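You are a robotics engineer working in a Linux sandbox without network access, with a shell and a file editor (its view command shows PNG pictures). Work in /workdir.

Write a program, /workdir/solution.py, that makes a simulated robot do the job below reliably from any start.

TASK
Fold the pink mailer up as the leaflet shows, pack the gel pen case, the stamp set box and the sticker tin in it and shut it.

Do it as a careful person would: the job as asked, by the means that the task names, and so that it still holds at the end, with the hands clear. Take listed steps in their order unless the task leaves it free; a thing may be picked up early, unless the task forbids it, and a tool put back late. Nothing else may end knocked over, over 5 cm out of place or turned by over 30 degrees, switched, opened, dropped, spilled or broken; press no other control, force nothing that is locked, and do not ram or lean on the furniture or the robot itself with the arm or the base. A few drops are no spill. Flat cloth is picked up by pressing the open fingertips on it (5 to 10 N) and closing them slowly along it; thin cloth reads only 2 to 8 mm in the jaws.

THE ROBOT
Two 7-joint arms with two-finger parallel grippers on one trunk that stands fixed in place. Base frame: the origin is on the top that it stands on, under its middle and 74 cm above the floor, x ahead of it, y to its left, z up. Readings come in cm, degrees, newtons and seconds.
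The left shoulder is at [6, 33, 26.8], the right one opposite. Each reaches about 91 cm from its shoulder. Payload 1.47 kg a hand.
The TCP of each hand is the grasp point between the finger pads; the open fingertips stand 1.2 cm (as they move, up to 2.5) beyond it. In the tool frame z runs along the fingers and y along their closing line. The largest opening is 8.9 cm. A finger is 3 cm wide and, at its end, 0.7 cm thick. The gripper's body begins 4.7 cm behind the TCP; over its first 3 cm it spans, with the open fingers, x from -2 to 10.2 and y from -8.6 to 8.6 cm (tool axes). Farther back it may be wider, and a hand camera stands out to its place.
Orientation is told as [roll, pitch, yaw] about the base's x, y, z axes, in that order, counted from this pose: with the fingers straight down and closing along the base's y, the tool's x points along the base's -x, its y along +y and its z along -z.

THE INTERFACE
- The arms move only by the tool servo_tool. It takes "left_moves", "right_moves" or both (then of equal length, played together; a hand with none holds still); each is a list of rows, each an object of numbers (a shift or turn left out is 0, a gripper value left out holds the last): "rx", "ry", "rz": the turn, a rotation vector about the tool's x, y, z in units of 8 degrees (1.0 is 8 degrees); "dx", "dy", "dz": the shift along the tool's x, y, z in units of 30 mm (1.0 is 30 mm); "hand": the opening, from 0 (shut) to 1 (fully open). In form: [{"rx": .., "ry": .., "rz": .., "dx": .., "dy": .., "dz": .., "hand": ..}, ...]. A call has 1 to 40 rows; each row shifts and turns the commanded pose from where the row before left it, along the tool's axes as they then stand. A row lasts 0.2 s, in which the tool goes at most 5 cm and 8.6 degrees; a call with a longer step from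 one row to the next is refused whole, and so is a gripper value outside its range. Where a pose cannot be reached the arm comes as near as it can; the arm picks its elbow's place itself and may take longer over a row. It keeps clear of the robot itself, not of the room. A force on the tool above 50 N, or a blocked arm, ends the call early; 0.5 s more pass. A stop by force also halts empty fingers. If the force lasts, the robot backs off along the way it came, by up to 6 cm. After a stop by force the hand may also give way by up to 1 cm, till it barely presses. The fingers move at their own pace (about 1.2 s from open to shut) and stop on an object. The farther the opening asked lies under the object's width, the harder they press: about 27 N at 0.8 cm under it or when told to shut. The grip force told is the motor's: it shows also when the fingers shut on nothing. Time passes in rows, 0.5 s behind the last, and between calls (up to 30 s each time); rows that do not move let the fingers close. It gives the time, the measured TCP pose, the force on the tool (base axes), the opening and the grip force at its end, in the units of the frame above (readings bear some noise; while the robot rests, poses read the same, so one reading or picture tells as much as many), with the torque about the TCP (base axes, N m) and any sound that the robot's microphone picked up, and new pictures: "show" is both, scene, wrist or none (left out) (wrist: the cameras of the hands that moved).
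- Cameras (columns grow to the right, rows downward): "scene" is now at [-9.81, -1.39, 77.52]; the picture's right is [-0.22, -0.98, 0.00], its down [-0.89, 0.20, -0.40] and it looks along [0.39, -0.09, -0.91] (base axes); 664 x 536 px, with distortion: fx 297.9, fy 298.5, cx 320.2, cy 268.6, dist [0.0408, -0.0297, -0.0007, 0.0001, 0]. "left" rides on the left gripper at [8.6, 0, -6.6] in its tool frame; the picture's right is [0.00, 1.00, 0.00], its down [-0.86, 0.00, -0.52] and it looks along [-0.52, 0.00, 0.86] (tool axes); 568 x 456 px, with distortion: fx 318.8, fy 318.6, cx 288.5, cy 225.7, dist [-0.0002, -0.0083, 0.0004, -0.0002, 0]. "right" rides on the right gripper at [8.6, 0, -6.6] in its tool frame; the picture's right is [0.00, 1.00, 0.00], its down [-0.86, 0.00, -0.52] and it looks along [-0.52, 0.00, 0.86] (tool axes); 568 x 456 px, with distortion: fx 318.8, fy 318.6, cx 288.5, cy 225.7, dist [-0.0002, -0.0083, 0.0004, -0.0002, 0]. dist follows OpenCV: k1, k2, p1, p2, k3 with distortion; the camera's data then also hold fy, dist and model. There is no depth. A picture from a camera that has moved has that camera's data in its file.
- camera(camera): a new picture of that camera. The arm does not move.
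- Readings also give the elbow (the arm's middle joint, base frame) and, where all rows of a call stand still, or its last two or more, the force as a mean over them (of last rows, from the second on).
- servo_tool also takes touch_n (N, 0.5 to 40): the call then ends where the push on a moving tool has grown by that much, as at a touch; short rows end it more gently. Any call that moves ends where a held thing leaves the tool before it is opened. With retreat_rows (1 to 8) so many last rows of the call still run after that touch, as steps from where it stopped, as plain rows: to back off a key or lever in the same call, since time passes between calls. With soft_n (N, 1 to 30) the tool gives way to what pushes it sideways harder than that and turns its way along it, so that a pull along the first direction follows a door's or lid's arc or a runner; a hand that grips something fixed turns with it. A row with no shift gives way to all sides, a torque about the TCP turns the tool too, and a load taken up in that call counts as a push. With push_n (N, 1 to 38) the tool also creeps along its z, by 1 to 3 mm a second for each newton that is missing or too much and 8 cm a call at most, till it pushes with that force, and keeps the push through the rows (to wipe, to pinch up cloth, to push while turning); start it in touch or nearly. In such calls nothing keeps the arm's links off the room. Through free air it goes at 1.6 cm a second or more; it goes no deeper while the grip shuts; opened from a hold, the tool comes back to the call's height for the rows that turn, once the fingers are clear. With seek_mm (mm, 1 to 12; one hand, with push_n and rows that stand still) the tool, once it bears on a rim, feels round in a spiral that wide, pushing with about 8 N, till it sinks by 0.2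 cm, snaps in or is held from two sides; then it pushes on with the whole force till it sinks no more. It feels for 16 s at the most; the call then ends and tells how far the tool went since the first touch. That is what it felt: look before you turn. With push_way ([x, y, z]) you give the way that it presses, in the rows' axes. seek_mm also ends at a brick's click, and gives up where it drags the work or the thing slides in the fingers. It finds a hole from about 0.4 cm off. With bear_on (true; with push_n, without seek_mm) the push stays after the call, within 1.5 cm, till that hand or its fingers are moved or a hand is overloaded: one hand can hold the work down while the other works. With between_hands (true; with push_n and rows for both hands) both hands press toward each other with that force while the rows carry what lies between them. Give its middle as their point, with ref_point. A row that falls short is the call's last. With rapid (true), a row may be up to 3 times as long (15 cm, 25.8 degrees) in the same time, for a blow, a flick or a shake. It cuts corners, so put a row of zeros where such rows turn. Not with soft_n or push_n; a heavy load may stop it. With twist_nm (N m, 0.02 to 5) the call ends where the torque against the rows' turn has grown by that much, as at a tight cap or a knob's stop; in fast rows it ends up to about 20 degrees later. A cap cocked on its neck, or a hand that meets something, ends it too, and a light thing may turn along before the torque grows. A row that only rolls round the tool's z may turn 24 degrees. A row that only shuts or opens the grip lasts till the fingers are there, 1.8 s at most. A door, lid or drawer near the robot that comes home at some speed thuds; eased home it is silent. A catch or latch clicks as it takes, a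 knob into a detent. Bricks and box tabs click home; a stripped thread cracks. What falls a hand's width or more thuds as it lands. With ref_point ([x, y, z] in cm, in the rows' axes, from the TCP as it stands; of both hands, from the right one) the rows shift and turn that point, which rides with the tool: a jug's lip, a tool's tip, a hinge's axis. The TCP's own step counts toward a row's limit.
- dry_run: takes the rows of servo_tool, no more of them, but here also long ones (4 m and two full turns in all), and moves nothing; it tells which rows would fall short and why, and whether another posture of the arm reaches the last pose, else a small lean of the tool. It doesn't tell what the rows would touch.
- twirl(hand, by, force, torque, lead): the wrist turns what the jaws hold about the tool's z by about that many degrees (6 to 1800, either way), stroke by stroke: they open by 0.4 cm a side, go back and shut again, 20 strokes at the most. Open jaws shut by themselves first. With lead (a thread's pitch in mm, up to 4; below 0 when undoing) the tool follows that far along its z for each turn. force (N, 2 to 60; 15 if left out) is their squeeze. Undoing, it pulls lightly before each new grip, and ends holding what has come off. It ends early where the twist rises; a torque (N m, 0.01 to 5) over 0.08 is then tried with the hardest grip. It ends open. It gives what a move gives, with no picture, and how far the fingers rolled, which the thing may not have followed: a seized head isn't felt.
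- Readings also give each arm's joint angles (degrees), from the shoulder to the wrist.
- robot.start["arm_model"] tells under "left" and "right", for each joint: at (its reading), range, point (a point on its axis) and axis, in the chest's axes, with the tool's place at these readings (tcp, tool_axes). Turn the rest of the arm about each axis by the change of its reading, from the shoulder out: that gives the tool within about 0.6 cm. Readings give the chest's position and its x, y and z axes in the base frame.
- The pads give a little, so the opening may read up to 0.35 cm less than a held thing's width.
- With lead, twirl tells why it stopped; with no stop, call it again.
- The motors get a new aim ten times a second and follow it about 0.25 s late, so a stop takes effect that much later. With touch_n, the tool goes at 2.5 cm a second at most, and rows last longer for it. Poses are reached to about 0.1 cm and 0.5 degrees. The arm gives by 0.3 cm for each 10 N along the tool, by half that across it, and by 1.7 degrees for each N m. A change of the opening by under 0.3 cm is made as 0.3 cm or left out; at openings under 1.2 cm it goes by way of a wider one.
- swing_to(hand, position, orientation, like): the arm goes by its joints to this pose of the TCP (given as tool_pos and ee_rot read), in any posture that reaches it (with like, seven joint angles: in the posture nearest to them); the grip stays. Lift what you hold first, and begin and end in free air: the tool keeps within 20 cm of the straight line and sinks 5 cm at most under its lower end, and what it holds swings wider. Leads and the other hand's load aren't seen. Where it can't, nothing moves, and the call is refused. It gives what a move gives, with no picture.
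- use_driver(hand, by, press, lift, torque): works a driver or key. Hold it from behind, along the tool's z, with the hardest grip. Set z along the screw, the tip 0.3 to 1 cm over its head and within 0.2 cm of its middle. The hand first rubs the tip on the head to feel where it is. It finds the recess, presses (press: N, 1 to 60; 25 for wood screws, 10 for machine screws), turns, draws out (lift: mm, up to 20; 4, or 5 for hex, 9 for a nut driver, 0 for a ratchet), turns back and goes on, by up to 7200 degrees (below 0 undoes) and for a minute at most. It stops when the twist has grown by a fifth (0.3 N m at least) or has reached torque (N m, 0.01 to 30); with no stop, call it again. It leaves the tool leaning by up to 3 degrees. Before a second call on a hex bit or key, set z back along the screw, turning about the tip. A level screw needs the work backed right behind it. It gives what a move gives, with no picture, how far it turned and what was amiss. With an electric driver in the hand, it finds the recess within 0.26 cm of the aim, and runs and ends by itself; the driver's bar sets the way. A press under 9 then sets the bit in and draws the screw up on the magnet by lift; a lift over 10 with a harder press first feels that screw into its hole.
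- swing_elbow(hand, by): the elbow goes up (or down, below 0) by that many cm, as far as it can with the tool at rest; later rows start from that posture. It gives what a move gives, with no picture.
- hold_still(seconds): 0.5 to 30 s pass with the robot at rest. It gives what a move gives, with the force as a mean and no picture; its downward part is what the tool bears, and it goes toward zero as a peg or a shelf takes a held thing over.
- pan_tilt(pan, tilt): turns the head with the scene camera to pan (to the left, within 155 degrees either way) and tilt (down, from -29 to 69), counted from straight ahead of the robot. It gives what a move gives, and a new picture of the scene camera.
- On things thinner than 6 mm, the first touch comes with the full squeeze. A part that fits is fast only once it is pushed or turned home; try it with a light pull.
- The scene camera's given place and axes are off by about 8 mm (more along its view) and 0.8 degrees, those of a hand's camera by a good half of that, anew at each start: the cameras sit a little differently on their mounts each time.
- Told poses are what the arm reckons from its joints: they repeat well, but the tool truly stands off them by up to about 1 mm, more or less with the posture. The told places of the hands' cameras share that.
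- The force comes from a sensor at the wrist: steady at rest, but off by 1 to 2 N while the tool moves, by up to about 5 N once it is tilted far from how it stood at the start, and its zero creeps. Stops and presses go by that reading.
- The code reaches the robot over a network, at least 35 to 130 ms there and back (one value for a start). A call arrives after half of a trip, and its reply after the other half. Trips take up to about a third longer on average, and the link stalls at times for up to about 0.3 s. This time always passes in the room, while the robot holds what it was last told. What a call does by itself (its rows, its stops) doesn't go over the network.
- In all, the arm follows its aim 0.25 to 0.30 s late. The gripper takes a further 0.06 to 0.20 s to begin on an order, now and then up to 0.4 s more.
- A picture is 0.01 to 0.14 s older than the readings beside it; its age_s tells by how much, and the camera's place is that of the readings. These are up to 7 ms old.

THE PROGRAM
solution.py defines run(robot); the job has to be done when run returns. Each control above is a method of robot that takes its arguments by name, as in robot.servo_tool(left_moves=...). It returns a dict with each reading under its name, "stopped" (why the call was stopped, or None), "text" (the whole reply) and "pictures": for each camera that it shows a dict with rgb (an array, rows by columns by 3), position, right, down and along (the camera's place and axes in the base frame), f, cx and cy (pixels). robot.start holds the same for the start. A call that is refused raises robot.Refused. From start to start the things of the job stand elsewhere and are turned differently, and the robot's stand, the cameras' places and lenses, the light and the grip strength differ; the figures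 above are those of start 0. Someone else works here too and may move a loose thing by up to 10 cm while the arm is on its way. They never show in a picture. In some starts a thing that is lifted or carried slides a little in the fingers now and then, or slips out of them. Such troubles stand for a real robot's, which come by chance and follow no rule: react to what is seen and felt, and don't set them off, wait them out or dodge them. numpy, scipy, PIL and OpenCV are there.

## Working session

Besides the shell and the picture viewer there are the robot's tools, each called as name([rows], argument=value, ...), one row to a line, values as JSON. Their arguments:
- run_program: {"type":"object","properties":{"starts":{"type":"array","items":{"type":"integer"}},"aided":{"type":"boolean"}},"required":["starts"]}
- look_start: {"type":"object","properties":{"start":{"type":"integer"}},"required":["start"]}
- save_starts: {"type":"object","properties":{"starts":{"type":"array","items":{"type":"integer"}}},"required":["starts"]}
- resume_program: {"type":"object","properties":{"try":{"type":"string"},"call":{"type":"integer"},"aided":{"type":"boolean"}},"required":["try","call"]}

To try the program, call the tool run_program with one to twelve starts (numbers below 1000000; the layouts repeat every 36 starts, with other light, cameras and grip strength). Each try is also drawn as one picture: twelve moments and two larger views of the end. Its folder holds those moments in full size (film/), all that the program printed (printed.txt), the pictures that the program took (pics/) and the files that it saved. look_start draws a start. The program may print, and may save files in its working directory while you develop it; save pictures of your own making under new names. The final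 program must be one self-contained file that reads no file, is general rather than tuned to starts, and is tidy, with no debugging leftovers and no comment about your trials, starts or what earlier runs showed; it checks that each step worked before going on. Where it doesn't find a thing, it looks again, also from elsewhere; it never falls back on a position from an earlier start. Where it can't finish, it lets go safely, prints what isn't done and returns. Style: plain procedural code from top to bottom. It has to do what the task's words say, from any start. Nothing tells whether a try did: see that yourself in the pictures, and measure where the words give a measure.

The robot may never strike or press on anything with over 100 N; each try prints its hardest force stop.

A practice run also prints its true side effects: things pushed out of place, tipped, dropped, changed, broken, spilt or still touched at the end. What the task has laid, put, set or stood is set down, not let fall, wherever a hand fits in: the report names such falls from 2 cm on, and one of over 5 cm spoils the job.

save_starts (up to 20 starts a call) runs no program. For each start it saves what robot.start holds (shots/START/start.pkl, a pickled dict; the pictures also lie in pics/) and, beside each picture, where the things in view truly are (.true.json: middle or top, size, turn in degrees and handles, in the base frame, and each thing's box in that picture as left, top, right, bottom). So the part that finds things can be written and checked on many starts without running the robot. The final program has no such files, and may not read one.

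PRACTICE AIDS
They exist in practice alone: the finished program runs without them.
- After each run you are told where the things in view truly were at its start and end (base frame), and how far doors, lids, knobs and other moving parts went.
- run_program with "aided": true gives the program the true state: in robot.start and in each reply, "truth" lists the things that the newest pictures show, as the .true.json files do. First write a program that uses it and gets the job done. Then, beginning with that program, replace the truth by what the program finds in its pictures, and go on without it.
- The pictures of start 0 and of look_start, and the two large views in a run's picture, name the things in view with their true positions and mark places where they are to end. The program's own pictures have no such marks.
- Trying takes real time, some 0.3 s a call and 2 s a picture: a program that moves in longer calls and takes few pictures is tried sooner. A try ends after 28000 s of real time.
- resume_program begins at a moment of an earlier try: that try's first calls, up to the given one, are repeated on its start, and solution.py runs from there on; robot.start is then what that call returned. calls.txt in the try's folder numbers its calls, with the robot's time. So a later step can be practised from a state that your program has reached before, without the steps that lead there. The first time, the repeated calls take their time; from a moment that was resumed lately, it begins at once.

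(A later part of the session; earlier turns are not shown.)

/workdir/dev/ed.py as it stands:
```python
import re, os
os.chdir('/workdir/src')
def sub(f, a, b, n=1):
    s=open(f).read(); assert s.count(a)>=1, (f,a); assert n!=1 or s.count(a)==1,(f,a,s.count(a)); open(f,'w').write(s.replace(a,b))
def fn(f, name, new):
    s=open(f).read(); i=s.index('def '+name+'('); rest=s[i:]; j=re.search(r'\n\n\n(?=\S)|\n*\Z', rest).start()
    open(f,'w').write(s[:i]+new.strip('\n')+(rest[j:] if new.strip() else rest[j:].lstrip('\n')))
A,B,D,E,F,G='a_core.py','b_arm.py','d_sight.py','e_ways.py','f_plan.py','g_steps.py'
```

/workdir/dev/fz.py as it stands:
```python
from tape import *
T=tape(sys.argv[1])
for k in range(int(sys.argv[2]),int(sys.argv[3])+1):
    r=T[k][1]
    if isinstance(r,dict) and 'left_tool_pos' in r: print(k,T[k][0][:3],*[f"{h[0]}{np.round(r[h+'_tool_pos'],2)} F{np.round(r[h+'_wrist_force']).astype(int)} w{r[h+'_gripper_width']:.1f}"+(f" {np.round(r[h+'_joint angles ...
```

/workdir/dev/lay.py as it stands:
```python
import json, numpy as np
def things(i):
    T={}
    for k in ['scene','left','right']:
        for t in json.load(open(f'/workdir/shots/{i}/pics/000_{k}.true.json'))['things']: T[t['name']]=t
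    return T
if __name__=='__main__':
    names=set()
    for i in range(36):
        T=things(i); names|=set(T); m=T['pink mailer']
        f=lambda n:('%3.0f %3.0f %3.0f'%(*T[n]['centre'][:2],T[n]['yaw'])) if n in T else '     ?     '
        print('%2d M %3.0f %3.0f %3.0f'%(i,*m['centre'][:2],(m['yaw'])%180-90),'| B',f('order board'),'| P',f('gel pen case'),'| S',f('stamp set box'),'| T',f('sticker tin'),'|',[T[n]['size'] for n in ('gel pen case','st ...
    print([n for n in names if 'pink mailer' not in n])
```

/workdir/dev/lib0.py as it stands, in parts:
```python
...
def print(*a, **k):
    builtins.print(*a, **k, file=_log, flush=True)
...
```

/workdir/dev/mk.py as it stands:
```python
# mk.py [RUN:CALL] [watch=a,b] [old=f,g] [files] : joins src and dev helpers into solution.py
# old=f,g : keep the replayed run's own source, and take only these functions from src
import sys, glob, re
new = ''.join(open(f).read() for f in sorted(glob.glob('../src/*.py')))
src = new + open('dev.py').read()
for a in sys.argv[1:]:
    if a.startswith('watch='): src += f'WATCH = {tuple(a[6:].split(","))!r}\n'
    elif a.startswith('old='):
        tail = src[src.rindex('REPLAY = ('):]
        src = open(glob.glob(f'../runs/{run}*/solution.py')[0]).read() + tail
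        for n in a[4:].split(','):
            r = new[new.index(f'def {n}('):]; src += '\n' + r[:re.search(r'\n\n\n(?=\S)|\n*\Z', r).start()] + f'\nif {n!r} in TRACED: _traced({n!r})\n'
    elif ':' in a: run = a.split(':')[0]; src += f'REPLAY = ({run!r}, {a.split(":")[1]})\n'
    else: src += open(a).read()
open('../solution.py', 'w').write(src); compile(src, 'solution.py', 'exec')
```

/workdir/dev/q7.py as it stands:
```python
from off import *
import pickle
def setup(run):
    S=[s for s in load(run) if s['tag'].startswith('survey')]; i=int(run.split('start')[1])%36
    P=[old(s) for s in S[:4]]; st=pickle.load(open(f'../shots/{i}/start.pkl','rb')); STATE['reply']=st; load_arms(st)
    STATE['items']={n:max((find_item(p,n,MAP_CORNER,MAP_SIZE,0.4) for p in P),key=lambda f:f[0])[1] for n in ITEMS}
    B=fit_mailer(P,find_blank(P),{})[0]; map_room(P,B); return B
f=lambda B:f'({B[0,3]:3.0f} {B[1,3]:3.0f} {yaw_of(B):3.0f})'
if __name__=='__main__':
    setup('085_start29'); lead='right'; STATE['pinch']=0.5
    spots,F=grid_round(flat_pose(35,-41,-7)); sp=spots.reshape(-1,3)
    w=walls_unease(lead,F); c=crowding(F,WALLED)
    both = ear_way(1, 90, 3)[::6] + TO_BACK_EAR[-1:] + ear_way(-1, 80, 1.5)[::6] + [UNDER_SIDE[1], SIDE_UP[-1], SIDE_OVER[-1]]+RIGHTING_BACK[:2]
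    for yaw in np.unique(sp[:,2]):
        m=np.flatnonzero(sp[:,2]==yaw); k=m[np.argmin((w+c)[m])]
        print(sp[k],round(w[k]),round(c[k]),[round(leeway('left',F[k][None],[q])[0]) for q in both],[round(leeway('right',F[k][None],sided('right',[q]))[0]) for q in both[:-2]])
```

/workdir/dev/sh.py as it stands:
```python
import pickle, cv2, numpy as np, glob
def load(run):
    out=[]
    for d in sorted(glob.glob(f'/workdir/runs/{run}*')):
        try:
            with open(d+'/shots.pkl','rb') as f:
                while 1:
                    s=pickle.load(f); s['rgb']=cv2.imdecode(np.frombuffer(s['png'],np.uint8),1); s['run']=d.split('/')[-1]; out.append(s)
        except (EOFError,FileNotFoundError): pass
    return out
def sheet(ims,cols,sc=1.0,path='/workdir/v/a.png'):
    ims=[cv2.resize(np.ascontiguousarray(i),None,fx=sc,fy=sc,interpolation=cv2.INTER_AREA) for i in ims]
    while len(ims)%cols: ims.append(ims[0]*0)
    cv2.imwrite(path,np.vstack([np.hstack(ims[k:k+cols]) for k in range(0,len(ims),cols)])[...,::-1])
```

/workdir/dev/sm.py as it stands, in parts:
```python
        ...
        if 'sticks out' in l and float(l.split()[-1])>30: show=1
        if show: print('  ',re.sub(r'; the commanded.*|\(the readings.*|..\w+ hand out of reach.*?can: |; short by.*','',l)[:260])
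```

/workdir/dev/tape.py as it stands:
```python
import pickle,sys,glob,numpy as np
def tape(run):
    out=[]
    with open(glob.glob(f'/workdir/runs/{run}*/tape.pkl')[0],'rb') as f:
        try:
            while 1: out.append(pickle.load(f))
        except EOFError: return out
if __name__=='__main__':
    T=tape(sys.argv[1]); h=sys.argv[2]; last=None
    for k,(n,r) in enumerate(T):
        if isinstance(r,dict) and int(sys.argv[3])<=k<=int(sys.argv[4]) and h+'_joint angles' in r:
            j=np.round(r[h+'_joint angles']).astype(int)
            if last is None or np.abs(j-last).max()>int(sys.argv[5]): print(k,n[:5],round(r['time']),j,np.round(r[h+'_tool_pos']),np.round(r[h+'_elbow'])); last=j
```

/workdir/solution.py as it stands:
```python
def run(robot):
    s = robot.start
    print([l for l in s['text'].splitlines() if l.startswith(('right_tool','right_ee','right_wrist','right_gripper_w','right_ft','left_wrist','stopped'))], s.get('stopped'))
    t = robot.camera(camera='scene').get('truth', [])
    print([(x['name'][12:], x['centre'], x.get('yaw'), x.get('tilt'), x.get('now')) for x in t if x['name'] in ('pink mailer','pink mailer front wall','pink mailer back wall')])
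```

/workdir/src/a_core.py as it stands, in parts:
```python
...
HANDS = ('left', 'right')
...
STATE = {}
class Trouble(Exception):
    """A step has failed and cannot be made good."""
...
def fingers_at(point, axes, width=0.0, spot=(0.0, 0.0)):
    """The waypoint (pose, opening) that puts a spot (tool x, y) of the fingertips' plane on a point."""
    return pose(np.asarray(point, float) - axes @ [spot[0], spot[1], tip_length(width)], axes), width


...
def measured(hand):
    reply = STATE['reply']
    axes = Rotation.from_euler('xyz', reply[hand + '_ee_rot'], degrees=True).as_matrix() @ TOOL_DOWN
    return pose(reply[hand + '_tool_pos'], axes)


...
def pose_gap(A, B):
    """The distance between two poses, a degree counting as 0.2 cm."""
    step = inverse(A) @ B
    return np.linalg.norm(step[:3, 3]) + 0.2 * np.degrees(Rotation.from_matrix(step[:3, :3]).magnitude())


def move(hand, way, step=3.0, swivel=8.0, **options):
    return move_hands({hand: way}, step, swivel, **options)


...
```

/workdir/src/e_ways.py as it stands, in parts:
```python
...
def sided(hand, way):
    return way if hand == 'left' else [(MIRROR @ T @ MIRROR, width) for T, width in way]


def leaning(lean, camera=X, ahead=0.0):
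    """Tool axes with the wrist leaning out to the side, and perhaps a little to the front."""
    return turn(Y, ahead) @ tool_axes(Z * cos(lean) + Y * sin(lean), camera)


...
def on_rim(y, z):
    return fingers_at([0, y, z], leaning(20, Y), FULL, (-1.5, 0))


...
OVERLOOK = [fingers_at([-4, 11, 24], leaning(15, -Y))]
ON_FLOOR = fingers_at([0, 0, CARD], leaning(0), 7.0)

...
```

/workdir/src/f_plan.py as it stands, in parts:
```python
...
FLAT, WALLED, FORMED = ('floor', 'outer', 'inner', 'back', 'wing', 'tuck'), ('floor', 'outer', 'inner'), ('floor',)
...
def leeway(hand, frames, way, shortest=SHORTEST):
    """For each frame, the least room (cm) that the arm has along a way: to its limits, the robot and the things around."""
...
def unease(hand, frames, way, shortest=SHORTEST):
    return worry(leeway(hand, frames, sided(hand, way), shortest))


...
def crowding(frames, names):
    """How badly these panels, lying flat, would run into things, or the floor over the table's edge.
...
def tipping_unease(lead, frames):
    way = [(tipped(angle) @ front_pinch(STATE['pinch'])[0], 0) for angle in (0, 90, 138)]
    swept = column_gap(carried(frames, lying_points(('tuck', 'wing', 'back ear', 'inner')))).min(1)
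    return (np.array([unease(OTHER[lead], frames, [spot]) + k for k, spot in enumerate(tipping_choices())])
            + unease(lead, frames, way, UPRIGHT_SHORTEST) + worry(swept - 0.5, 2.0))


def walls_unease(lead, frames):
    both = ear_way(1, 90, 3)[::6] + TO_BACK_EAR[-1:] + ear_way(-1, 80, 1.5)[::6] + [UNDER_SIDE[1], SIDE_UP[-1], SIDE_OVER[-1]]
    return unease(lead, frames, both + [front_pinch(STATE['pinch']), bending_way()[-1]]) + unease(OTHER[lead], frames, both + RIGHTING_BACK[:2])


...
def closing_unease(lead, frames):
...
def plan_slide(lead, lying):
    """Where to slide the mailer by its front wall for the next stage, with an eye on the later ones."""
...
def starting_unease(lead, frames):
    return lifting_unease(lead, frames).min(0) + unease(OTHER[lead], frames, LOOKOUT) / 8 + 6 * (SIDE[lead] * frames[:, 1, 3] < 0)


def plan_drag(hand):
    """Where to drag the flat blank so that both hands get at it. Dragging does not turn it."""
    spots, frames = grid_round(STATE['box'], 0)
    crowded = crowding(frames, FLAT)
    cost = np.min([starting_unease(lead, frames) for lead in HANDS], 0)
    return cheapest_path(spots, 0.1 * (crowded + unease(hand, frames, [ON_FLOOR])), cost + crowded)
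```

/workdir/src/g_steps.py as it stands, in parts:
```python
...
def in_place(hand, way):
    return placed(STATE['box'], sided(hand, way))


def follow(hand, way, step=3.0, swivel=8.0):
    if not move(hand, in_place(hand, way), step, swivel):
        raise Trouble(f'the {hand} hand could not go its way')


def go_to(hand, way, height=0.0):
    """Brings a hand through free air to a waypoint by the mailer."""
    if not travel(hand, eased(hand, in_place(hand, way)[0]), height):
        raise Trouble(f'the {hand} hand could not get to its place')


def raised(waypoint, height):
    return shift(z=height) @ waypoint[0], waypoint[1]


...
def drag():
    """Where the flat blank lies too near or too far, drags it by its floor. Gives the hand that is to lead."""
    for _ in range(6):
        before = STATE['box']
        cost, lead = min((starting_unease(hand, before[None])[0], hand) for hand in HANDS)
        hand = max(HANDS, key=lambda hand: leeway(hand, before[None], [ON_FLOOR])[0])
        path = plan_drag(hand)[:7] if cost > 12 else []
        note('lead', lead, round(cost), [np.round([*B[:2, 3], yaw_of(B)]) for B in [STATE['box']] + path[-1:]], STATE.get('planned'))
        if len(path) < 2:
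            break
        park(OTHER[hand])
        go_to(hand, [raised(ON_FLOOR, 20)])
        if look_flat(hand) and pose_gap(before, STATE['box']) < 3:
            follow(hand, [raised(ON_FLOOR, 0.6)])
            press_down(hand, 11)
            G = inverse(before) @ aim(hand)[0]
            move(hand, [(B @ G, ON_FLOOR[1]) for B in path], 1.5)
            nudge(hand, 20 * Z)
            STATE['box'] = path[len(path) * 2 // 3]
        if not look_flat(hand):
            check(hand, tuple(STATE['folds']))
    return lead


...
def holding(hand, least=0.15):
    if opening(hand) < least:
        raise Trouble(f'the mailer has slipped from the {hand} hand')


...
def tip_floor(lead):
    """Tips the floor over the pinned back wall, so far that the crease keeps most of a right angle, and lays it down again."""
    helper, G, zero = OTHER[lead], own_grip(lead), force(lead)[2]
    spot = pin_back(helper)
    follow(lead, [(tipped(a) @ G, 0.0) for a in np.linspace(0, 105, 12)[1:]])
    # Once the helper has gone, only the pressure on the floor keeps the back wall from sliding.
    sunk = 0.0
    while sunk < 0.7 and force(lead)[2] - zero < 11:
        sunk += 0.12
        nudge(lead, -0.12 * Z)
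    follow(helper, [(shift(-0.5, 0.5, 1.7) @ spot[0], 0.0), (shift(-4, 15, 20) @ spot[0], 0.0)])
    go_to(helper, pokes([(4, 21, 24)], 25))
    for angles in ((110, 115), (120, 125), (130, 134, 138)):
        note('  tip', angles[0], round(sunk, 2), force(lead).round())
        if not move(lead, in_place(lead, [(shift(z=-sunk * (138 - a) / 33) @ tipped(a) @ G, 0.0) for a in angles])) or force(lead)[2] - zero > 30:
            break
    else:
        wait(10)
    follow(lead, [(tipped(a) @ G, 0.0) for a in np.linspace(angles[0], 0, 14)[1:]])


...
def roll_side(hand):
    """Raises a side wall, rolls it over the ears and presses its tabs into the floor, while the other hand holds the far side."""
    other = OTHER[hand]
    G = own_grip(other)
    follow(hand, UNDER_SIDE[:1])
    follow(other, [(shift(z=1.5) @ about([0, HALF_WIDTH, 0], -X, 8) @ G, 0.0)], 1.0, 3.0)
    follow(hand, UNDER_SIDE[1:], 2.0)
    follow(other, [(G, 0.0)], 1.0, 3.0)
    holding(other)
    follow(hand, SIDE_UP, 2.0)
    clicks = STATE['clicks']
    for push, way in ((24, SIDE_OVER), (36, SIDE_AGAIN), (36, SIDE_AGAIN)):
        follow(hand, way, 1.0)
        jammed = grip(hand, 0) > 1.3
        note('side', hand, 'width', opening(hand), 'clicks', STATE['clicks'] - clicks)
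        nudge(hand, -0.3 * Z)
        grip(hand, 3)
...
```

```bash
cd /workdir/dev; python3 - <<'E'
exec(open('/workdir/dev/ed.py').read())
fn(G,'follow','''
def follow(hand, way, step=3.0, swivel=8.0):
    way = in_place(hand, way)
    if not move(hand, way, step, swivel) and pose_gap(measured(hand), way[-1][0]) > 1.5:
        raise Trouble(f'the {hand} hand could not go its way')


def lay_down(hand, G):
    """Lowers the mailer onto the table, which it meets early if it has slid in the fingers."""
    move(hand, in_place(hand, [(G, 0.0)]), 0.5, 3.0, touch_n=14)
''')
sub(G,'''np.linspace(angles[0], 0, 14)[1:]])
''','''np.linspace(angles[0], 8, 13)[1:]])
    lay_down(lead, G)
''')
sub(G,'''    follow(other, [(G, 0.0)], 1.0, 3.0)
    holding(other)''','''    lay_down(other, G)
    holding(other)''')
E
python3 fz.py 094_start11 9 11 left right; cat r1.py; python3 r1.py 094_start11 094_start3
```

```text
10 ser l[44.52 35.97 46.93] F[-1  1 -1] w0.0 [ -6 -43   0 130   4  56  -7] r[ 38.02 -65.95  34.44] F[0 0 0] w0.0 [-12  -4 -32 102  -2  82 -44]
11 ser l[ 20.02 -14.67  23.29] F[-1  0  0] w7.0 [ 20   8  57 111 -10  65  38] r[ 38.09 -65.96  34.44] F[0 0 0] w0.0 [-12  -4 -32 102  -2  82 -44]
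# room maps from the survey pictures of runs
from off import *
tiles=[]
for run in sys.argv[1:]:
    S=[s for s in load(run) if s['tag'].startswith('survey')]
    P=[old(s) for s in S[:4]]; STATE['mount']={h:np.zeros(6) for h in HANDS}
    STATE['items']={}
    for n in ITEMS:
        STATE['items'][n]=max((find_item(p,n,MAP_CORNER,MAP_SIZE,0.4) for p in P),key=lambda f:f[0])[1]
    B=fit_mailer(P,find_blank(P),{})[0]; map_room(P,B)
    s=3; g=plane(MAP_CORNER,MAP_SIZE,1/s,0.0); im=np.zeros(g.shape,np.uint8); near=np.full(g.shape[:2],np.inf)
    for p in P:
        px=project(p,g); d=np.where(sample(p['free'],px)>.99,np.linalg.norm(g-p['position'],axis=-1),np.inf); m=d<near; im[m]=sample(p['rgb'],px)[m]; near=np.minimum(near,d)
    for k,c in (('table',(0,255,0)),('low',(0,255,255)),('tall',(255,0,0))):
        r=room(k,g); im[np.abs(r)<0.35]=c
    for x in range(0,100,20): cv2.line(im,(0,(x+20)*s),(20,(x+20)*s),(255,255,255))
    im=np.ascontiguousarray(im[::-1,::-1]); cv2.putText(im,run,(25,20),0,.6,(255,255,0),2); tiles.append(im)
sheet(tiles,2,1.0)
```

View /workdir/runs/094_start11/film.png

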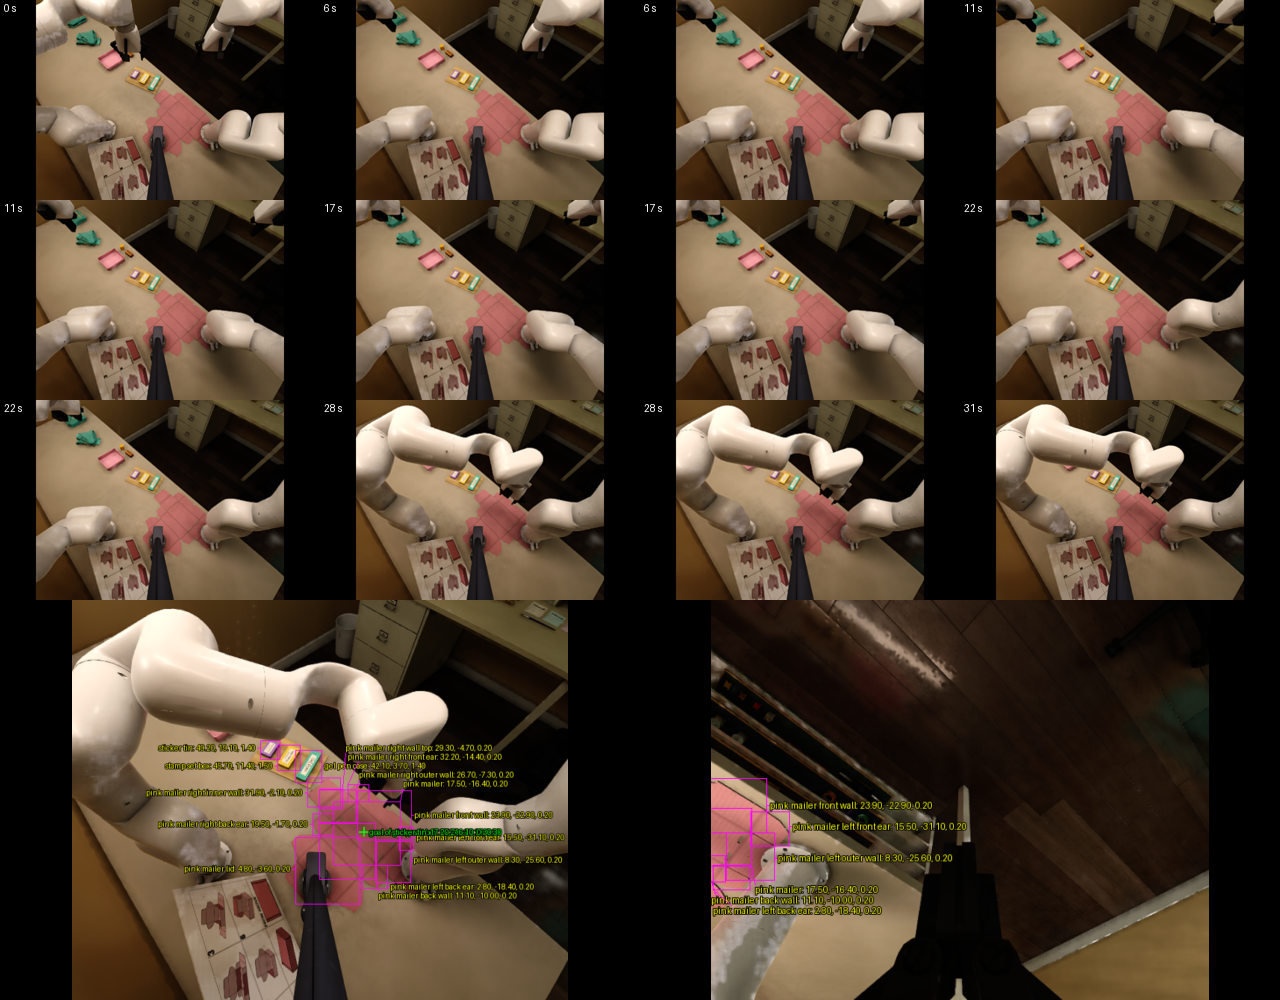

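View /workdir/v/a.png

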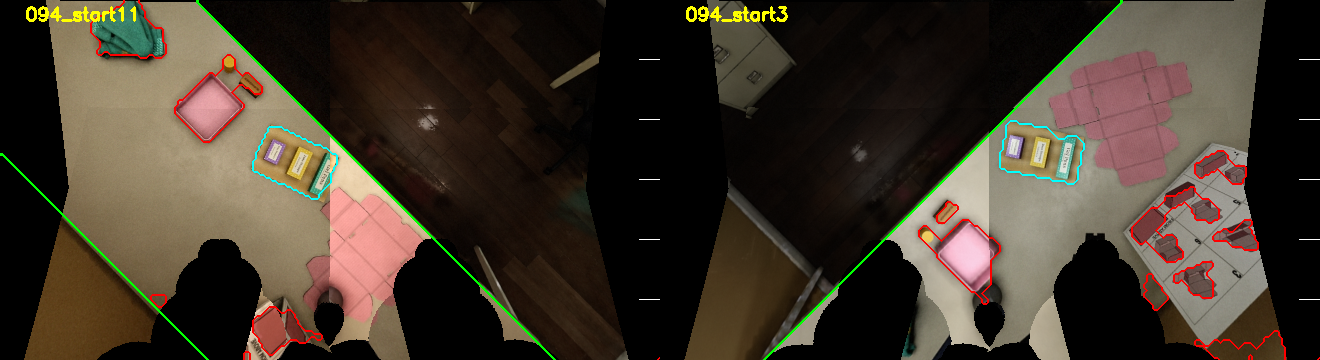

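```bash
cd /workdir/dev; cat off.py q9.py; python3 lay.py
```

```text
# offline helpers
import sys, glob, time; sys.path.insert(0,'/workdir/dev')
import numpy as np, cv2
def note(*a): print(*a)
for f in sorted(glob.glob('/workdir/src/*.py')): exec(open(f).read())
from sh import load, sheet
STATE['mount']={h:np.zeros(6) for h in HANDS}
def old(s):
    if 'balls' in s: return prepared(s)
    cam=pose(s['position'],np.column_stack([s['right'],s['down'],s['along']]))
    T,w=s['aim'][s['hand']]; b=hand_balls(w); y=33*SIDE[s['hand']]
    balls=np.vstack([np.c_[apply(T,b[:,:3]),b[:,3]]]+[[[6,q,z,6.5] for z in range(0,30,4)] for q in(33,-33)])
    return prepared(dict(s,balls=balls))
def tr(s,n='pink mailer'):
    return next((t for t in s['truth'] if t['name']==n),None)
def tbox(s):
    m=tr(s); return flat_pose(*m['centre'][:2],m['yaw']%180-90) if m else None
def err(B,T):
    d=inverse(T)@B; return f'({d[0,3]:5.2f} {d[1,3]:5.2f} {yaw_of(d):4.1f})'
def overlay(p,B,folds,reach=0.4):
    im=p['rgb'].copy(); im[p['free']<.5]=im[p['free']<.5]//2+np.uint8([0,0,70])
    for n,T in panel_poses(folds).items():
        cv2.polylines(im,[np.clip(project(p,apply(B@T,[(x,y,.15) for x,y in PANELS[n][3]]))*16,-3e4,3e4).astype(np.int32)],True,(0,255,255),1,cv2.LINE_AA,4)
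    for e in match_edges(p,B,folds,None,reach)[2]: cv2.circle(im,(int(e[0]+.5),int(e[1]+.5)),1,(255,255,0),-1)
    return im
from q7 import *
for run in sys.argv[1:]:
    B=setup(run); lead='right' if B[1,3]<0 else 'left'; out=run+f(B)
    for lying,fn in ((FLAT,lambda F:tipping_unease(lead,F).min(0)),(WALLED,lambda F:walls_unease(lead,F)),(FORMED,lambda F:closing_unease(lead,F))):
        STATE['box']=B; t=time.time(); path=plan_slide(lead,lying); B=path[-1] if path else B
        out+=f" | {f(B) if path else '     stay    '} p{STATE['planned'][0]:4.1f} u{fn(B[None])[0]:3.0f} c{crowding(B[None],lying)[0]:3.0f} {time.time()-t:.0f}s"
    print(out,flush=True)
 0 M  29 -28  35 | B  24  10  33 | P  19  18  33 | S  24  10  33 | T  29   3  33 | [[13.5, 4.0, 1.6], [9.5, 4.8, 1.7], [7.0, 4.5, 1.6]]
 1 M  34 -19  -6 | B  30  20  74 | P  21  23  74 | S  30  20  74 | T  38  18  74 | 
 2 M  30 -11  35 | B  30  26  91 | P  22  26  91 | S  30  26  91 | T  39  26  91 | 
 3 M  68 -44  16 | B  48 -18 169 | P  47 -26 169 | S  48 -18 169 | T  50  -9 169 | 
 4 M  26 -30   4 | B  24  12  37 | P  18  19  37 | S  24  12  37 | T  28   5  37 | 
 5 M  30 -32  23 | B  22  11  64 | P  14  14  64 | S  22  11  64 | T  29   7  64 | 
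 6 M  20   9  40 | B  16  56  11 | P  14  64  11 | S  16  56  11 | T  18  48  11 | 
 7 M  37 -55  14 | B  22 -13 163 | P  19 -21 163 | S  22 -13 163 | T  24  -5 163 | 
 8 M  29 -22 -17 | B  28  18 154 | P  25  11 154 | S  28  18 154 | T  32  26 154 | 
 9 M  40 -24   7 | B      ?      | P  18  20  -2 | S  17  11  -2 | T  17   3  -2 | [[13.5, 4.0, 1.6], [9.5, 4.8, 1.7], [7.0, 4.5, 1.6]]
10 M  25 -18 -34 | B  28  28 177 | P  27  19 177 | S  28  28 177 | T  28  36 177 | 
11 M  18 -16 -45 | B  46  11 155 | P  42   4 155 | S  46  11 155 | T  49  19 155 | 
12 M  26 -23 -34 | B  28  22 -175 | P  29  13 -175 | S  28  22 -175 | T  27  30 -175 | 
13 M  20 -22  -2 | B  19  15  97 | P  11  14  97 | S  19  15  97 | T  28  16  97 | 
14 M  38  20  21 | B  17  60   9 | P  16  68   9 | S  17  60   9 | T  18  51   9 | 
15 M  24 -19 -14 | B  30  32   3 | P  29  41   3 | S  30  32   3 | T  30  24   3 | 
16 M  28 -55  -8 | B  26 -15  -4 | P  26  -6  -4 | S  26 -15  -4 | T  25 -23  -4 | 
17 M  34 -48 -35 | B  26   0 -154 | P  30  -7 -154 | S  26   0 -154 | T  23   8 -154 | 
18 M  31 -28  -1 | B      ?      | P  14  11  83 | S  23  10  83 | T  31   9  83 | [[13.5, 4.0, 1.6], [9.5, 4.8, 1.7], [7.0, 4.5, 1.6]]
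19 M  44 -57  -3 | B      ?      | P  35 -27 -117 | S  27 -23 -117 | T  20 -19 -117 | 
20 M  30 -26  22 | B  23  21  -2 | P  24  30  -2 | S  23  21  -2 | T  23  13  -2 | 
21 M  26 -21 -28 | B  14  18  91 | P   6  17  91 | S  14  18  91 | T  23  18  91 | 
22 M  24 -16  31 | B  24  22 -168 | P  26  13 -168 | S  24  22 -168 | T  23  30 -168 | 
23 M  23 -31  32 | B  24  14 -155 | P  27   7 -155 | S  24  14 -155 | T  20  22 -155 | 
24 M  28 -29  31 | B  30  11 -112 | P  38   8 -112 | S  30  11 -112 | T  22  14 -112 | 
25 M  31 -20   4 | B  22  11 123 | P  15   7 123 | S  22  11 123 | T  29  16 123 | 
26 M  28 -27  39 | B  26  24 167 | P  24  16 167 | S  26  24 167 | T  28  32 167 | 
27 M  33 -27  -8 | B      ?      | P  26  15 -86 | S  17  14 -86 | T   8  13 -86 | [[13.5, 4.0, 1.6], [9.5, 4.8, 1.7], [7.0, 4.5, 1.6]]
28 M  36 -36  37 | B      ?      | P  32  -6 -100 | S  24  -5 -100 | T  15  -3 -100 | 
29 M  28 -53 -14 | B  32 -10 -77 | P  41  -8 -77 | S  32 -10 -77 | T  24 -12 -77 | 
30 M  35 -51 -31 | B      ?      | P  18 -22 -175 | S  17 -13 -175 | T  16  -5 -175 | 
31 M  34 -25 -30 | B  29  18  12 | P  27  26  12 | S  29  18  12 | T  31   9  12 | 
32 M  40 -24  -1 | B      ?      | P  22  -3 -179 | S  22   6 -179 | T  22  14 -179 | 
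33 M  25 -24 -36 | B  28  19 163 | P  25  11 163 | S  28  19 163 | T  30  27 163 | 
34 M  30 -20 -25 | B  30  24  -9 | P  32  32  -9 | S  30  24  -9 | T  29  16  -9 | 
35 M  25 -30  15 | B  27  16 -26 | P  30  24 -26 | S  27  16 -26 | T  23   9 -26 | 
['mailer leaflet', 'gel pen case', 'sticker tin', 'stamp set box', 'order board', 'burnisher', 'caddy']
```

```bash
cd /workdir/dev; sed -i "s/^STATE\['mount'\]={h:np.zeros(6) for h in HANDS}/STATE.update(clicks=0,folds={},items={},pinch=4.0,mount={h:np.zeros(6) for h in HANDS})/" off.py; python3 - <<'E'
exec(open('/workdir/dev/ed.py').read())
sub(E,'''ON_FLOOR = fingers_at([0, 0, CARD], leaning(0), 7.0)''','''ON_FLOOR = [fingers_at([0, 0, CARD], leaning(0), 7.0), on_rim(3, CARD)]''')
sub(F,'''def plan_drag(hand):''','''def dragging_leeway(hand, spot):
    """The room that an arm has with its fingertips on a spot of the floor; more than is needed hardly counts."""
    gap = leeway(hand, STATE['box'][None], sided(hand, [spot]))[0]
    return min(gap, 4) + 0.01 * gap - 0.3 * (spot is not ON_FLOOR[0])


def plan_drag(hand, spot):''')
sub(F,'''unease(hand, frames, [ON_FLOOR])''','''unease(hand, frames, [spot])''')
sub(G,'''        hand = max(HANDS, key=lambda hand: leeway(hand, before[None], [ON_FLOOR])[0])
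        path = plan_drag(hand)[:7] if cost > 12 else []''','''        hand, spot = max(((hand, spot) for hand in HANDS for spot in ON_FLOOR), key=lambda choice: dragging_leeway(*choice))
        path = plan_drag(hand, spot)[:7] if cost > 12 else []''')
sub(G,'''[raised(ON_FLOOR, 20)]''','''[raised(spot, 20)]''')
sub(G,'''[raised(ON_FLOOR, 0.6)]''','''[raised(spot, 0.6)]''')
sub(G,'''(B @ G, ON_FLOOR[1])''','''(B @ G, spot[1])''')
E
cat q7.py | head -20; cat > q11.py <<'E'
from q7 import *
B=setup('094_start11')
for h in HANDS: print(h,[round(dragging_leeway(h,s),1) for s in ON_FLOOR])
path=plan_drag('left',ON_FLOOR[1]); print([f(b) for b in path],STATE['planned']); B=path[-1]; lead='right'
print([starting_unease(h,B[None]) for h in HANDS])
for lying,fn in ((FLAT,lambda F:tipping_unease(lead,F).min(0)),(WALLED,lambda F:walls_unease(lead,F)),(FORMED,lambda F:closing_unease(lead,F))):
    STATE['box']=B; path=plan_slide(lead,lying); B=path[-1] if path else B
    print(f"{f(B) if path else '     stay    '} p{STATE['planned'][0]:4.1f} u{fn(B[None])[0]:3.0f} c{crowding(B[None],lying)[0]:3.0f}", [f(b) for b in path])
E
python3 q11.py
```

```text
from off import *
import pickle
def setup(run):
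    S=[s for s in load(run) if s['tag'].startswith('survey')]; i=int(run.split('start')[1])%36
    P=[old(s) for s in S[:4]]; st=pickle.load(open(f'../shots/{i}/start.pkl','rb')); STATE['reply']=st; load_arms(st)
    STATE['items']={n:max((find_item(p,n,MAP_CORNER,MAP_SIZE,0.4) for p in P),key=lambda f:f[0])[1] for n in ITEMS}
    B=fit_mailer(P,find_blank(P),{})[0]; map_room(P,B); return B
f=lambda B:f'({B[0,3]:3.0f} {B[1,3]:3.0f} {yaw_of(B):3.0f})'
if __name__=='__main__':
    setup('085_start29'); lead='right'; STATE['pinch']=0.5
    spots,F=grid_round(flat_pose(35,-41,-7)); sp=spots.reshape(-1,3)
    w=walls_unease(lead,F); c=crowding(F,WALLED)
    both = ear_way(1, 90, 3)[::6] + TO_BACK_EAR[-1:] + ear_way(-1, 80, 1.5)[::6] + [UNDER_SIDE[1], SIDE_UP[-1], SIDE_OVER[-1]]+RIGHTING_BACK[:2]
    for yaw in np.unique(sp[:,2]):
        m=np.flatnonzero(sp[:,2]==yaw); k=m[np.argmin((w+c)[m])]
        print(sp[k],round(w[k]),round(c[k]),[round(leeway('left',F[k][None],[q])[0]) for q in both],[round(leeway('right',F[k][None],sided('right',[q]))[0]) for q in both[:-2]])Traceback (most recent call last):
  File "/workdir/dev/q11.py", line 3, in <module>
    for h in HANDS: print(h,[round(dragging_leeway(h,s),1) for s in ON_FLOOR])
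                                   ~~~~~~~~~~~~~~~^^^^^
  File "<string>", line 201, in dragging_leeway
KeyError: 'box'
```

```bash
cd /workdir/dev; sed -i "s/^B=setup('094_start11')/STATE['box']=B=setup('094_start11')/" q11.py; python3 q11.py
```

```text
left [np.float64(1.8), np.float64(3.8)]
right [np.float64(-1.6), np.float64(-12.1)]
['( 19 -18 -45)', '( 20 -19 -45)', '( 22 -21 -45)', '( 23 -22 -45)', '( 25 -22 -45)'] (np.float64(0.7), np.float64(0.0))
[array([254.97065329]), array([0.0107005])]
( 31  -7  21) p 2.0 u  4 c  3 ['( 24 -22 -39)', '( 23 -21 -33)', '( 22 -20 -27)', '( 22 -19 -21)', '( 22 -18 -15)', '( 22 -16  -9)', '( 23 -15  -3)', '( 25 -13   3)', '( 26 -12   9)', '( 28 -10  15)', '( 29  -9  19)', '( 31  -7  21)']
( 29  26  -9) p 2.7 u  1 c  0 ['( 29  -6  19)', '( 28  -4  15)', '( 26  -3   9)', '( 25  -1   5)', '( 25   0   3)', '( 25   2   3)', '( 25   3   3)', '( 25   5   3)', '( 25   6   3)', '( 25   8   3)', '( 25   9   3)', '( 25  11   3)', '( 25  12   3)', '( 25  14   3)', '( 25  15   3)', '( 25  17   3)', '( 25  18   3)', '( 25  20   3)', '( 25  21   1)', '( 26  23  -3)', '( 28  24  -7)', '( 29  26  -9)']
     stay     p 0.0 u  3 c  0 []
```

```bash
cd /workdir/dev; python3 mk.py
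```

```text
(no output)
```

run_program(starts=[11,368], aided=true)

```text
start 11: the program ran to its end; ended at 360 s after 212 calls; force stops 2, the hardest at 50 N; side effects: none; picture: runs/097_start11/film.png
truly, at the start (base frame, cm): pink mailer middle [17.5, -16.4, 0.2], turned 45.0 degrees; gel pen case middle [42.1, 3.7, 1.4], turned 155.0 degrees; pink mailer inside top [17.2, -16.1, 0.3], turned 45.0 degrees; stamp set box middle [45.7, 11.4, 1.5], turned 155.0 degrees; sticker tin middle [49.2, 19.1, 1.4], turned 155.0 degrees; order board middle [45.7, 11.4, 0.3], turned 155.0 degrees; pink mailer right front ear middle [32.2, -14.4, 0.2], turned to -0.0 degrees (shut 90.0, open 0.0); pink mailer front wall middle [23.9, -22.9, 0.2], turned to 0.0 degrees (shut 90.0, open 0.0); pink mailer right inner wall middle [31.9, -2.1, 0.2], turned to 0.0 degrees (shut 90.0, open 0.0); pink mailer right outer wall middle [26.7, -7.3, 0.2], turned to -0.0 degrees (shut 90.0, open 0.0); pink mailer right wall top middle [29.3, -4.7, 0.2], turned to 0.0 degrees (shut 90.0, open 0.0); pink mailer right back ear middle [19.5, -1.7, 0.2], turned to 0.0 degrees (shut 90.0, open 0.0); pink mailer left front ear middle [15.5, -31.1, 0.2], turned to -0.0 degrees (shut 90.0, open 0.0); pink mailer right lid wing middle [12.5, 4.1, 0.2], turned to 0.0 degrees (shut 90.0, open 0.0); pink mailer left outer wall middle [8.3, -25.6, 0.2], turned to -0.0 degrees (shut 90.0, open 0.0); pink mailer back wall middle [11.1, -10.0, 0.2], turned to -0.0 degrees (shut 90.0, open 0.0)
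truly, at the end (base frame, cm): pink mailer middle [21.3, -11.0, 4.6], turned 103.0 degrees; gel pen case middle [41.7, 5.4, 1.4], turned 151.0 degrees; pink mailer inside top [20.9, -11.1, 4.3], turned 103.0 degrees; stamp set box middle [45.9, 12.8, 1.5], turned 151.0 degrees; sticker tin middle [50.0, 20.3, 1.4], turned 151.0 degrees; pink mailer front wall middle [26.3, -9.9, 11.9], turned to 18.1 degrees (shut 90.0, open 0.0); pink mailer right front ear middle [23.6, 1.6, 11.9], turned to 0.1 degrees (shut 90.0, open 0.0); pink mailer left front ear middle [28.9, -21.4, 11.8], turned to 0.4 degrees (shut 90.0, open 0.0); pink mailer right outer wall middle [18.4, 1.6, 4.5], turned to -0.3 degrees (shut 90.0, open 0.0); pink mailer right wall top middle [17.6, 5.2, 4.5], turned to 0.0 degrees (shut 90.0, open 0.0); pink mailer left outer wall middle [24.2, -23.7, 4.5], turned to 0.0 degrees (shut 90.0, open 0.0); pink mailer right inner wall middle [16.8, 8.7, 4.5], turned to -0.0 degrees (shut 90.0, open 0.0); pink mailer right back ear middle [11.8, -1.1, 0.3], turned to 1.3 degrees (shut 90.0, open 0.0); pink mailer left wall top middle [25.1, -27.3, 4.5], turned to -0.0 degrees (shut 90.0, open 0.0); pink mailer back wall middle [14.4, -12.7, 0.2], turned to 48.4 degrees (shut 90.0, open 0.0); pink mailer right lid wing middle [3.2, -4.0, 0.2], turned to 0.5 degrees (shut 90.0, open 0.0)
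truly, parts that move: pink mailer right front ear turns from 90 (shut) to 0 (open) degrees: -0 at the start, -0 to 0.1 on the way, 0.1 at the end; pink mailer front wall turns from 90 (shut) to 0 (open) degrees: 0 at the start, -2.9 to 77.5 on the way, 18.1 at the end; pink mailer right inner wall turns from 90 (shut) to 0 (open) degrees: 0 at the start, 0 to 0 on the way, -0 at the end; pink mailer right outer wall turns from 90 (shut) to 0 (open) degrees: -0 at the start, -4.7 to 0.2 on the way, -0.3 at the end; pink mailer right wall top turns from 90 (shut) to 0 (open) degrees: 0 at the start, 0 to 0 on the way, 0 at the end; pink mailer right back ear turns from 90 (shut) to 0 (open) degrees: 0 at the start, 0 to 1.4 on the way, 1.3 at the end; pink mailer left front ear turns from 90 (shut) to 0 (open) degrees: -0 at the start, -0 to 0.5 on the way, 0.4 at the end; pink mailer right lid wing turns from 90 (shut) to 0 (open) degrees: 0 at the start, 0 to 0.5 on the way, 0.5 at the end
Not done: folding the mailer, packing it, shutting it; the left hand could not go its way.

start 368: the program ran to its end; ended at 495 s after 267 calls; force stops 0; side effects: none; picture: runs/097_start368/film.png
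truly, at the start (base frame, cm): pink mailer middle [29.1, -21.7, 0.2], turned 73.0 degrees; gel pen case middle [24.7, 10.6, 1.4], turned 154.0 degrees; pink mailer inside top [28.8, -21.6, 0.3], turned 73.0 degrees; stamp set box middle [28.4, 18.3, 1.5], turned 154.0 degrees; sticker tin middle [32.1, 25.9, 1.4], turned 154.0 degrees; pink mailer right front ear middle [41.1, -13.1, 0.2], turned to -0.0 degrees (shut 90.0, open 0.0); pink mailer front wall middle [37.8, -24.4, 0.2], turned to 0.0 degrees (shut 90.0, open 0.0); order board middle [28.4, 18.3, 0.3], turned 154.0 degrees; pink mailer right outer wall middle [32.9, -9.4, 0.2], turned to -0.0 degrees (shut 90.0, open 0.0); pink mailer right wall top middle [34.0, -5.8, 0.2], turned to 0.0 degrees (shut 90.0, open 0.0); pink mailer right inner wall middle [35.0, -2.4, 0.2], turned to 0.0 degrees (shut 90.0, open 0.0); pink mailer left front ear middle [34.3, -35.6, 0.2], turned to -0.0 degrees (shut 90.0, open 0.0); pink mailer right back ear middle [24.0, -7.8, 0.2], turned to 0.0 degrees (shut 90.0, open 0.0); pink mailer back wall middle [20.4, -19.1, 0.2], turned to -0.0 degrees (shut 90.0, open 0.0); pink mailer left outer wall middle [25.4, -34.1, 0.2], turned to -0.0 degrees (shut 90.0, open 0.0); pink mailer left wall top middle [24.3, -37.7, 0.2], turned to 0.0 degrees (shut 90.0, open 0.0)
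truly, at the end (base frame, cm): pink mailer middle [42.6, -22.9, 0.2], turned 85.0 degrees; gel pen case middle [44.0, -22.9, 1.1], turned 85.0 degrees; pink mailer inside top [42.2, -22.9, 0.3], turned 85.0 degrees; stamp set box middle [43.2, -22.8, 2.8], turned 86.0 degrees; sticker tin middle [42.8, -23.0, 4.4], turned 85.0 degrees; pink mailer right wall top middle [43.4, -13.7, 6.9], turned to 89.9 degrees (shut 90.0, open 0.0); pink mailer right lid wing middle [43.1, -14.7, 4.2], turned to 95.1 degrees (shut 90.0, open 0.0); pink mailer right outer wall middle [43.5, -13.3, 3.5], turned to 89.6 degrees (shut 90.0, open 0.0); pink mailer right inner wall middle [43.4, -14.0, 3.6], turned to 89.5 degrees (shut 90.0, open 0.0); pink mailer lid middle [42.5, -22.9, 6.7], turned to 91.5 degrees (shut 90.0, open 0.0); pink mailer back wall middle [36.9, -22.4, 3.5], turned to 90.0 degrees (shut 90.0, open 0.0); pink mailer tuck flap middle [48.0, -23.4, 3.6], turned to 88.1 degrees (shut 90.0, open 0.0); pink mailer front wall middle [48.3, -23.4, 3.5], turned to 90.4 degrees (shut 90.0, open 0.0); pink mailer left wall top middle [41.8, -32.1, 6.9], turned to 83.8 degrees (shut 90.0, open 0.0); pink mailer left outer wall middle [41.8, -32.5, 3.5], turned to 89.6 degrees (shut 90.0, open 0.0); pink mailer left lid wing middle [41.7, -31.1, 4.2], turned to 95.0 degrees (shut 90.0, open 0.0)
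truly, parts that move: pink mailer right front ear turns from 90 (shut) to 0 (open) degrees: -0 at the start, -0 to 164.7 on the way, 89.5 at the end; pink mailer front wall turns from 90 (shut) to 0 (open) degrees: 0 at the start, -43.5 to 91 on the way, 90.4 at the end; pink mailer right outer wall turns from 90 (shut) to 0 (open) degrees: -0 at the start, -0.5 to 90.4 on the way, 89.6 at the end; pink mailer right wall top turns from 90 (shut) to 0 (open) degrees: 0 at the start, 0 to 91.2 on the way, 89.9 at the end; pink mailer right inner wall turns from 90 (shut) to 0 (open) degrees: 0 at the start, 0 to 108.5 on the way, 89.5 at the end; pink mailer left front ear turns from 90 (shut) to 0 (open) degrees: -0 at the start, -0 to 159.3 on the way, 89.5 at the end; pink mailer right back ear turns from 90 (shut) to 0 (open) degrees: 0 at the start, 0 to 160 on the way, 89.5 at the end; pink mailer back wall turns from 90 (shut) to 0 (open) degrees: -0 at the start, -0 to 137.2 on the way, 90 at the end
Done: the mailer is folded, packed and shut.
```

```bash
cd /workdir/dev; python3 sm.py 097_start368; grep -v "look . ok" ../runs/097_start11/log.txt | sed 's/np.float64//g; s/array//g; s/; the commanded.*//' | cut -c1-230
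```

```text
# 097_start368 [492s c265] Done: the mailer is folded, packed and shut.
   [34s c17] look l ok 0.95 moved(0.5 0.4 0) | true (-0.5 -0.5 z0.2 y-0 t0)
      pressed 10 12 0.04 0.84 (-0.2 0.1 z0.2 y-0 t0)
   [298s c164]   item not seen 0.15
[11s c5] survey [0.67, 0.66, 0.57]
[17s c9] survey [0.67, 0.68, 0.57]
[17s c9] == drag
[17s c9] lead right 112 [([ 17., -16., -45.]), ([ 25., -22., -45.])] ((0.7), (0.0))
[32s c15] stopped: stopped in row 3 (left hand): the force on the tool passed its limit at 50 N (the readings are from after the stop)
[34s c17] lead right 108 [([ 18., -17., -46.]), ([ 25., -23., -46.])] ((0.7), (0.0))
[40s c22] stopped: stopped in row 4 (left hand): the force on the tool passed its limit at 50 N (the readings are from after the stop)
[42s c24] lead right 89 [([ 18., -18., -46.]), ([ 26., -22., -46.])] ((0.6), (0.0))
[52s c31] lead right 2 [([ 23., -21., -48.])] ((0.6), (0.0))
[60s c33] untwist left [-28.  24.  94. 112. -11.  65. -70.] [ 54.   2.   1.  88.  15.  88. -84.]
[69s c39] calibrated 2 0.93 {'left': ([ 0.2, -0.3,  1.2,  0.3, -0.1, -0.3]), 'right': ([0., 0., 0., 0., 0., 0.])}
[69s c39] == raise_front right
[69s c39]   pin 3 18 1.0 -4.5
[95s c57] stopped: stopped in row 3 (right hand): the held thing left the tool
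[102s c59] short: right 2.6 [ -4.  -33.6  17.8 177.8  43.   42.7 115.2] ["right hand out of reach, approached as far as the arm can: row 13 (row 13: the arm would meet the robot's body; short by 1.5 cm and 5.0 degrees)", "right jo
[112s c65] == drag
[112s c65] lead right 2 [([ 23., -21., -48.])] ((0.6), (0.0))
[120s c70] calibrated 2 0.92 {'left': ([ 0.2, -0.3,  1.3,  0.3, -0. , -0.3]), 'right': ([0., 0., 0., 0., 0., 0.])}
[120s c70] == raise_front right
[120s c70]   pin 3 6 2.0 -4.5
[143s c88] stopped: stopped in row 3 (right hand): the held thing left the tool
[167s c98] == drag
[167s c98] lead right 3 [([ 23., -20., -48.])] ((0.6), (0.0))
[175s c103] calibrated 2 0.92 {'left': ([ 0.2, -0.3,  1.3,  0.2, -0. , -0.2]), 'right': ([0., 0., 0., 0., 0., 0.])}
[175s c103] == raise_front right
[175s c103]   pin 4 6 3.0 -4.5
[220s c129] short: right 4.1 [ 49.2 -95.9 -25.3 143.5 -30.2 117.7  78.5] ["right joints allow a turn about the tool's z of: [270.0, -310.0]", 'stops so far: 2, the hardest at 50 N']
[224s c132] == drag
[224s c132] lead right 3 [([ 23., -20., -48.])] ((0.6), (0.0))
[232s c137] calibrated 2 0.92 {'left': ([ 0.2, -0.3,  1.3,  0.2, -0. , -0.3]), 'right': ([0., 0., 0., 0., 0., 0.])}
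[232s c137] == raise_front right
[232s c137]   pin 4 6 3.0 -4.5
[257s c155] stopped: stopped in row 3 (right hand): the held thing left the tool
[272s c162] short: right 2.8 [-21.2 -45.9  20.5 166.4  34.6  67.1 115.5] ["right joints allow a turn about the tool's z of: [100.0, -360.0]", 'stops so far: 2, the hardest at 50 N']
[280s c165] == drag
[280s c165] lead right 6 [([ 22., -20., -48.])] ((0.6), (0.0))
[288s c170] calibrated 2 0.91 {'left': ([ 0.4, -0.2,  1.2,  0.2, -0.4, -0.1]), 'right': ([0., 0., 0., 0., 0., 0.])}
[288s c170] == raise_front right
[288s c170]   pin 5 6 6.0 -4.5
[324s c192] plan tuck 11 [([30., -8., 18.])] ((1.7), (11.8))
[331s c193]   tilt 0.0
[336s c194] == raise_back right
[338s c197]   pin back 2
[355s c209] stopped: stopped in row 1 (left hand): the arm was blocked (upper arm on something outside)
[355s c209] TROUBLE the left hand could not go its way
```

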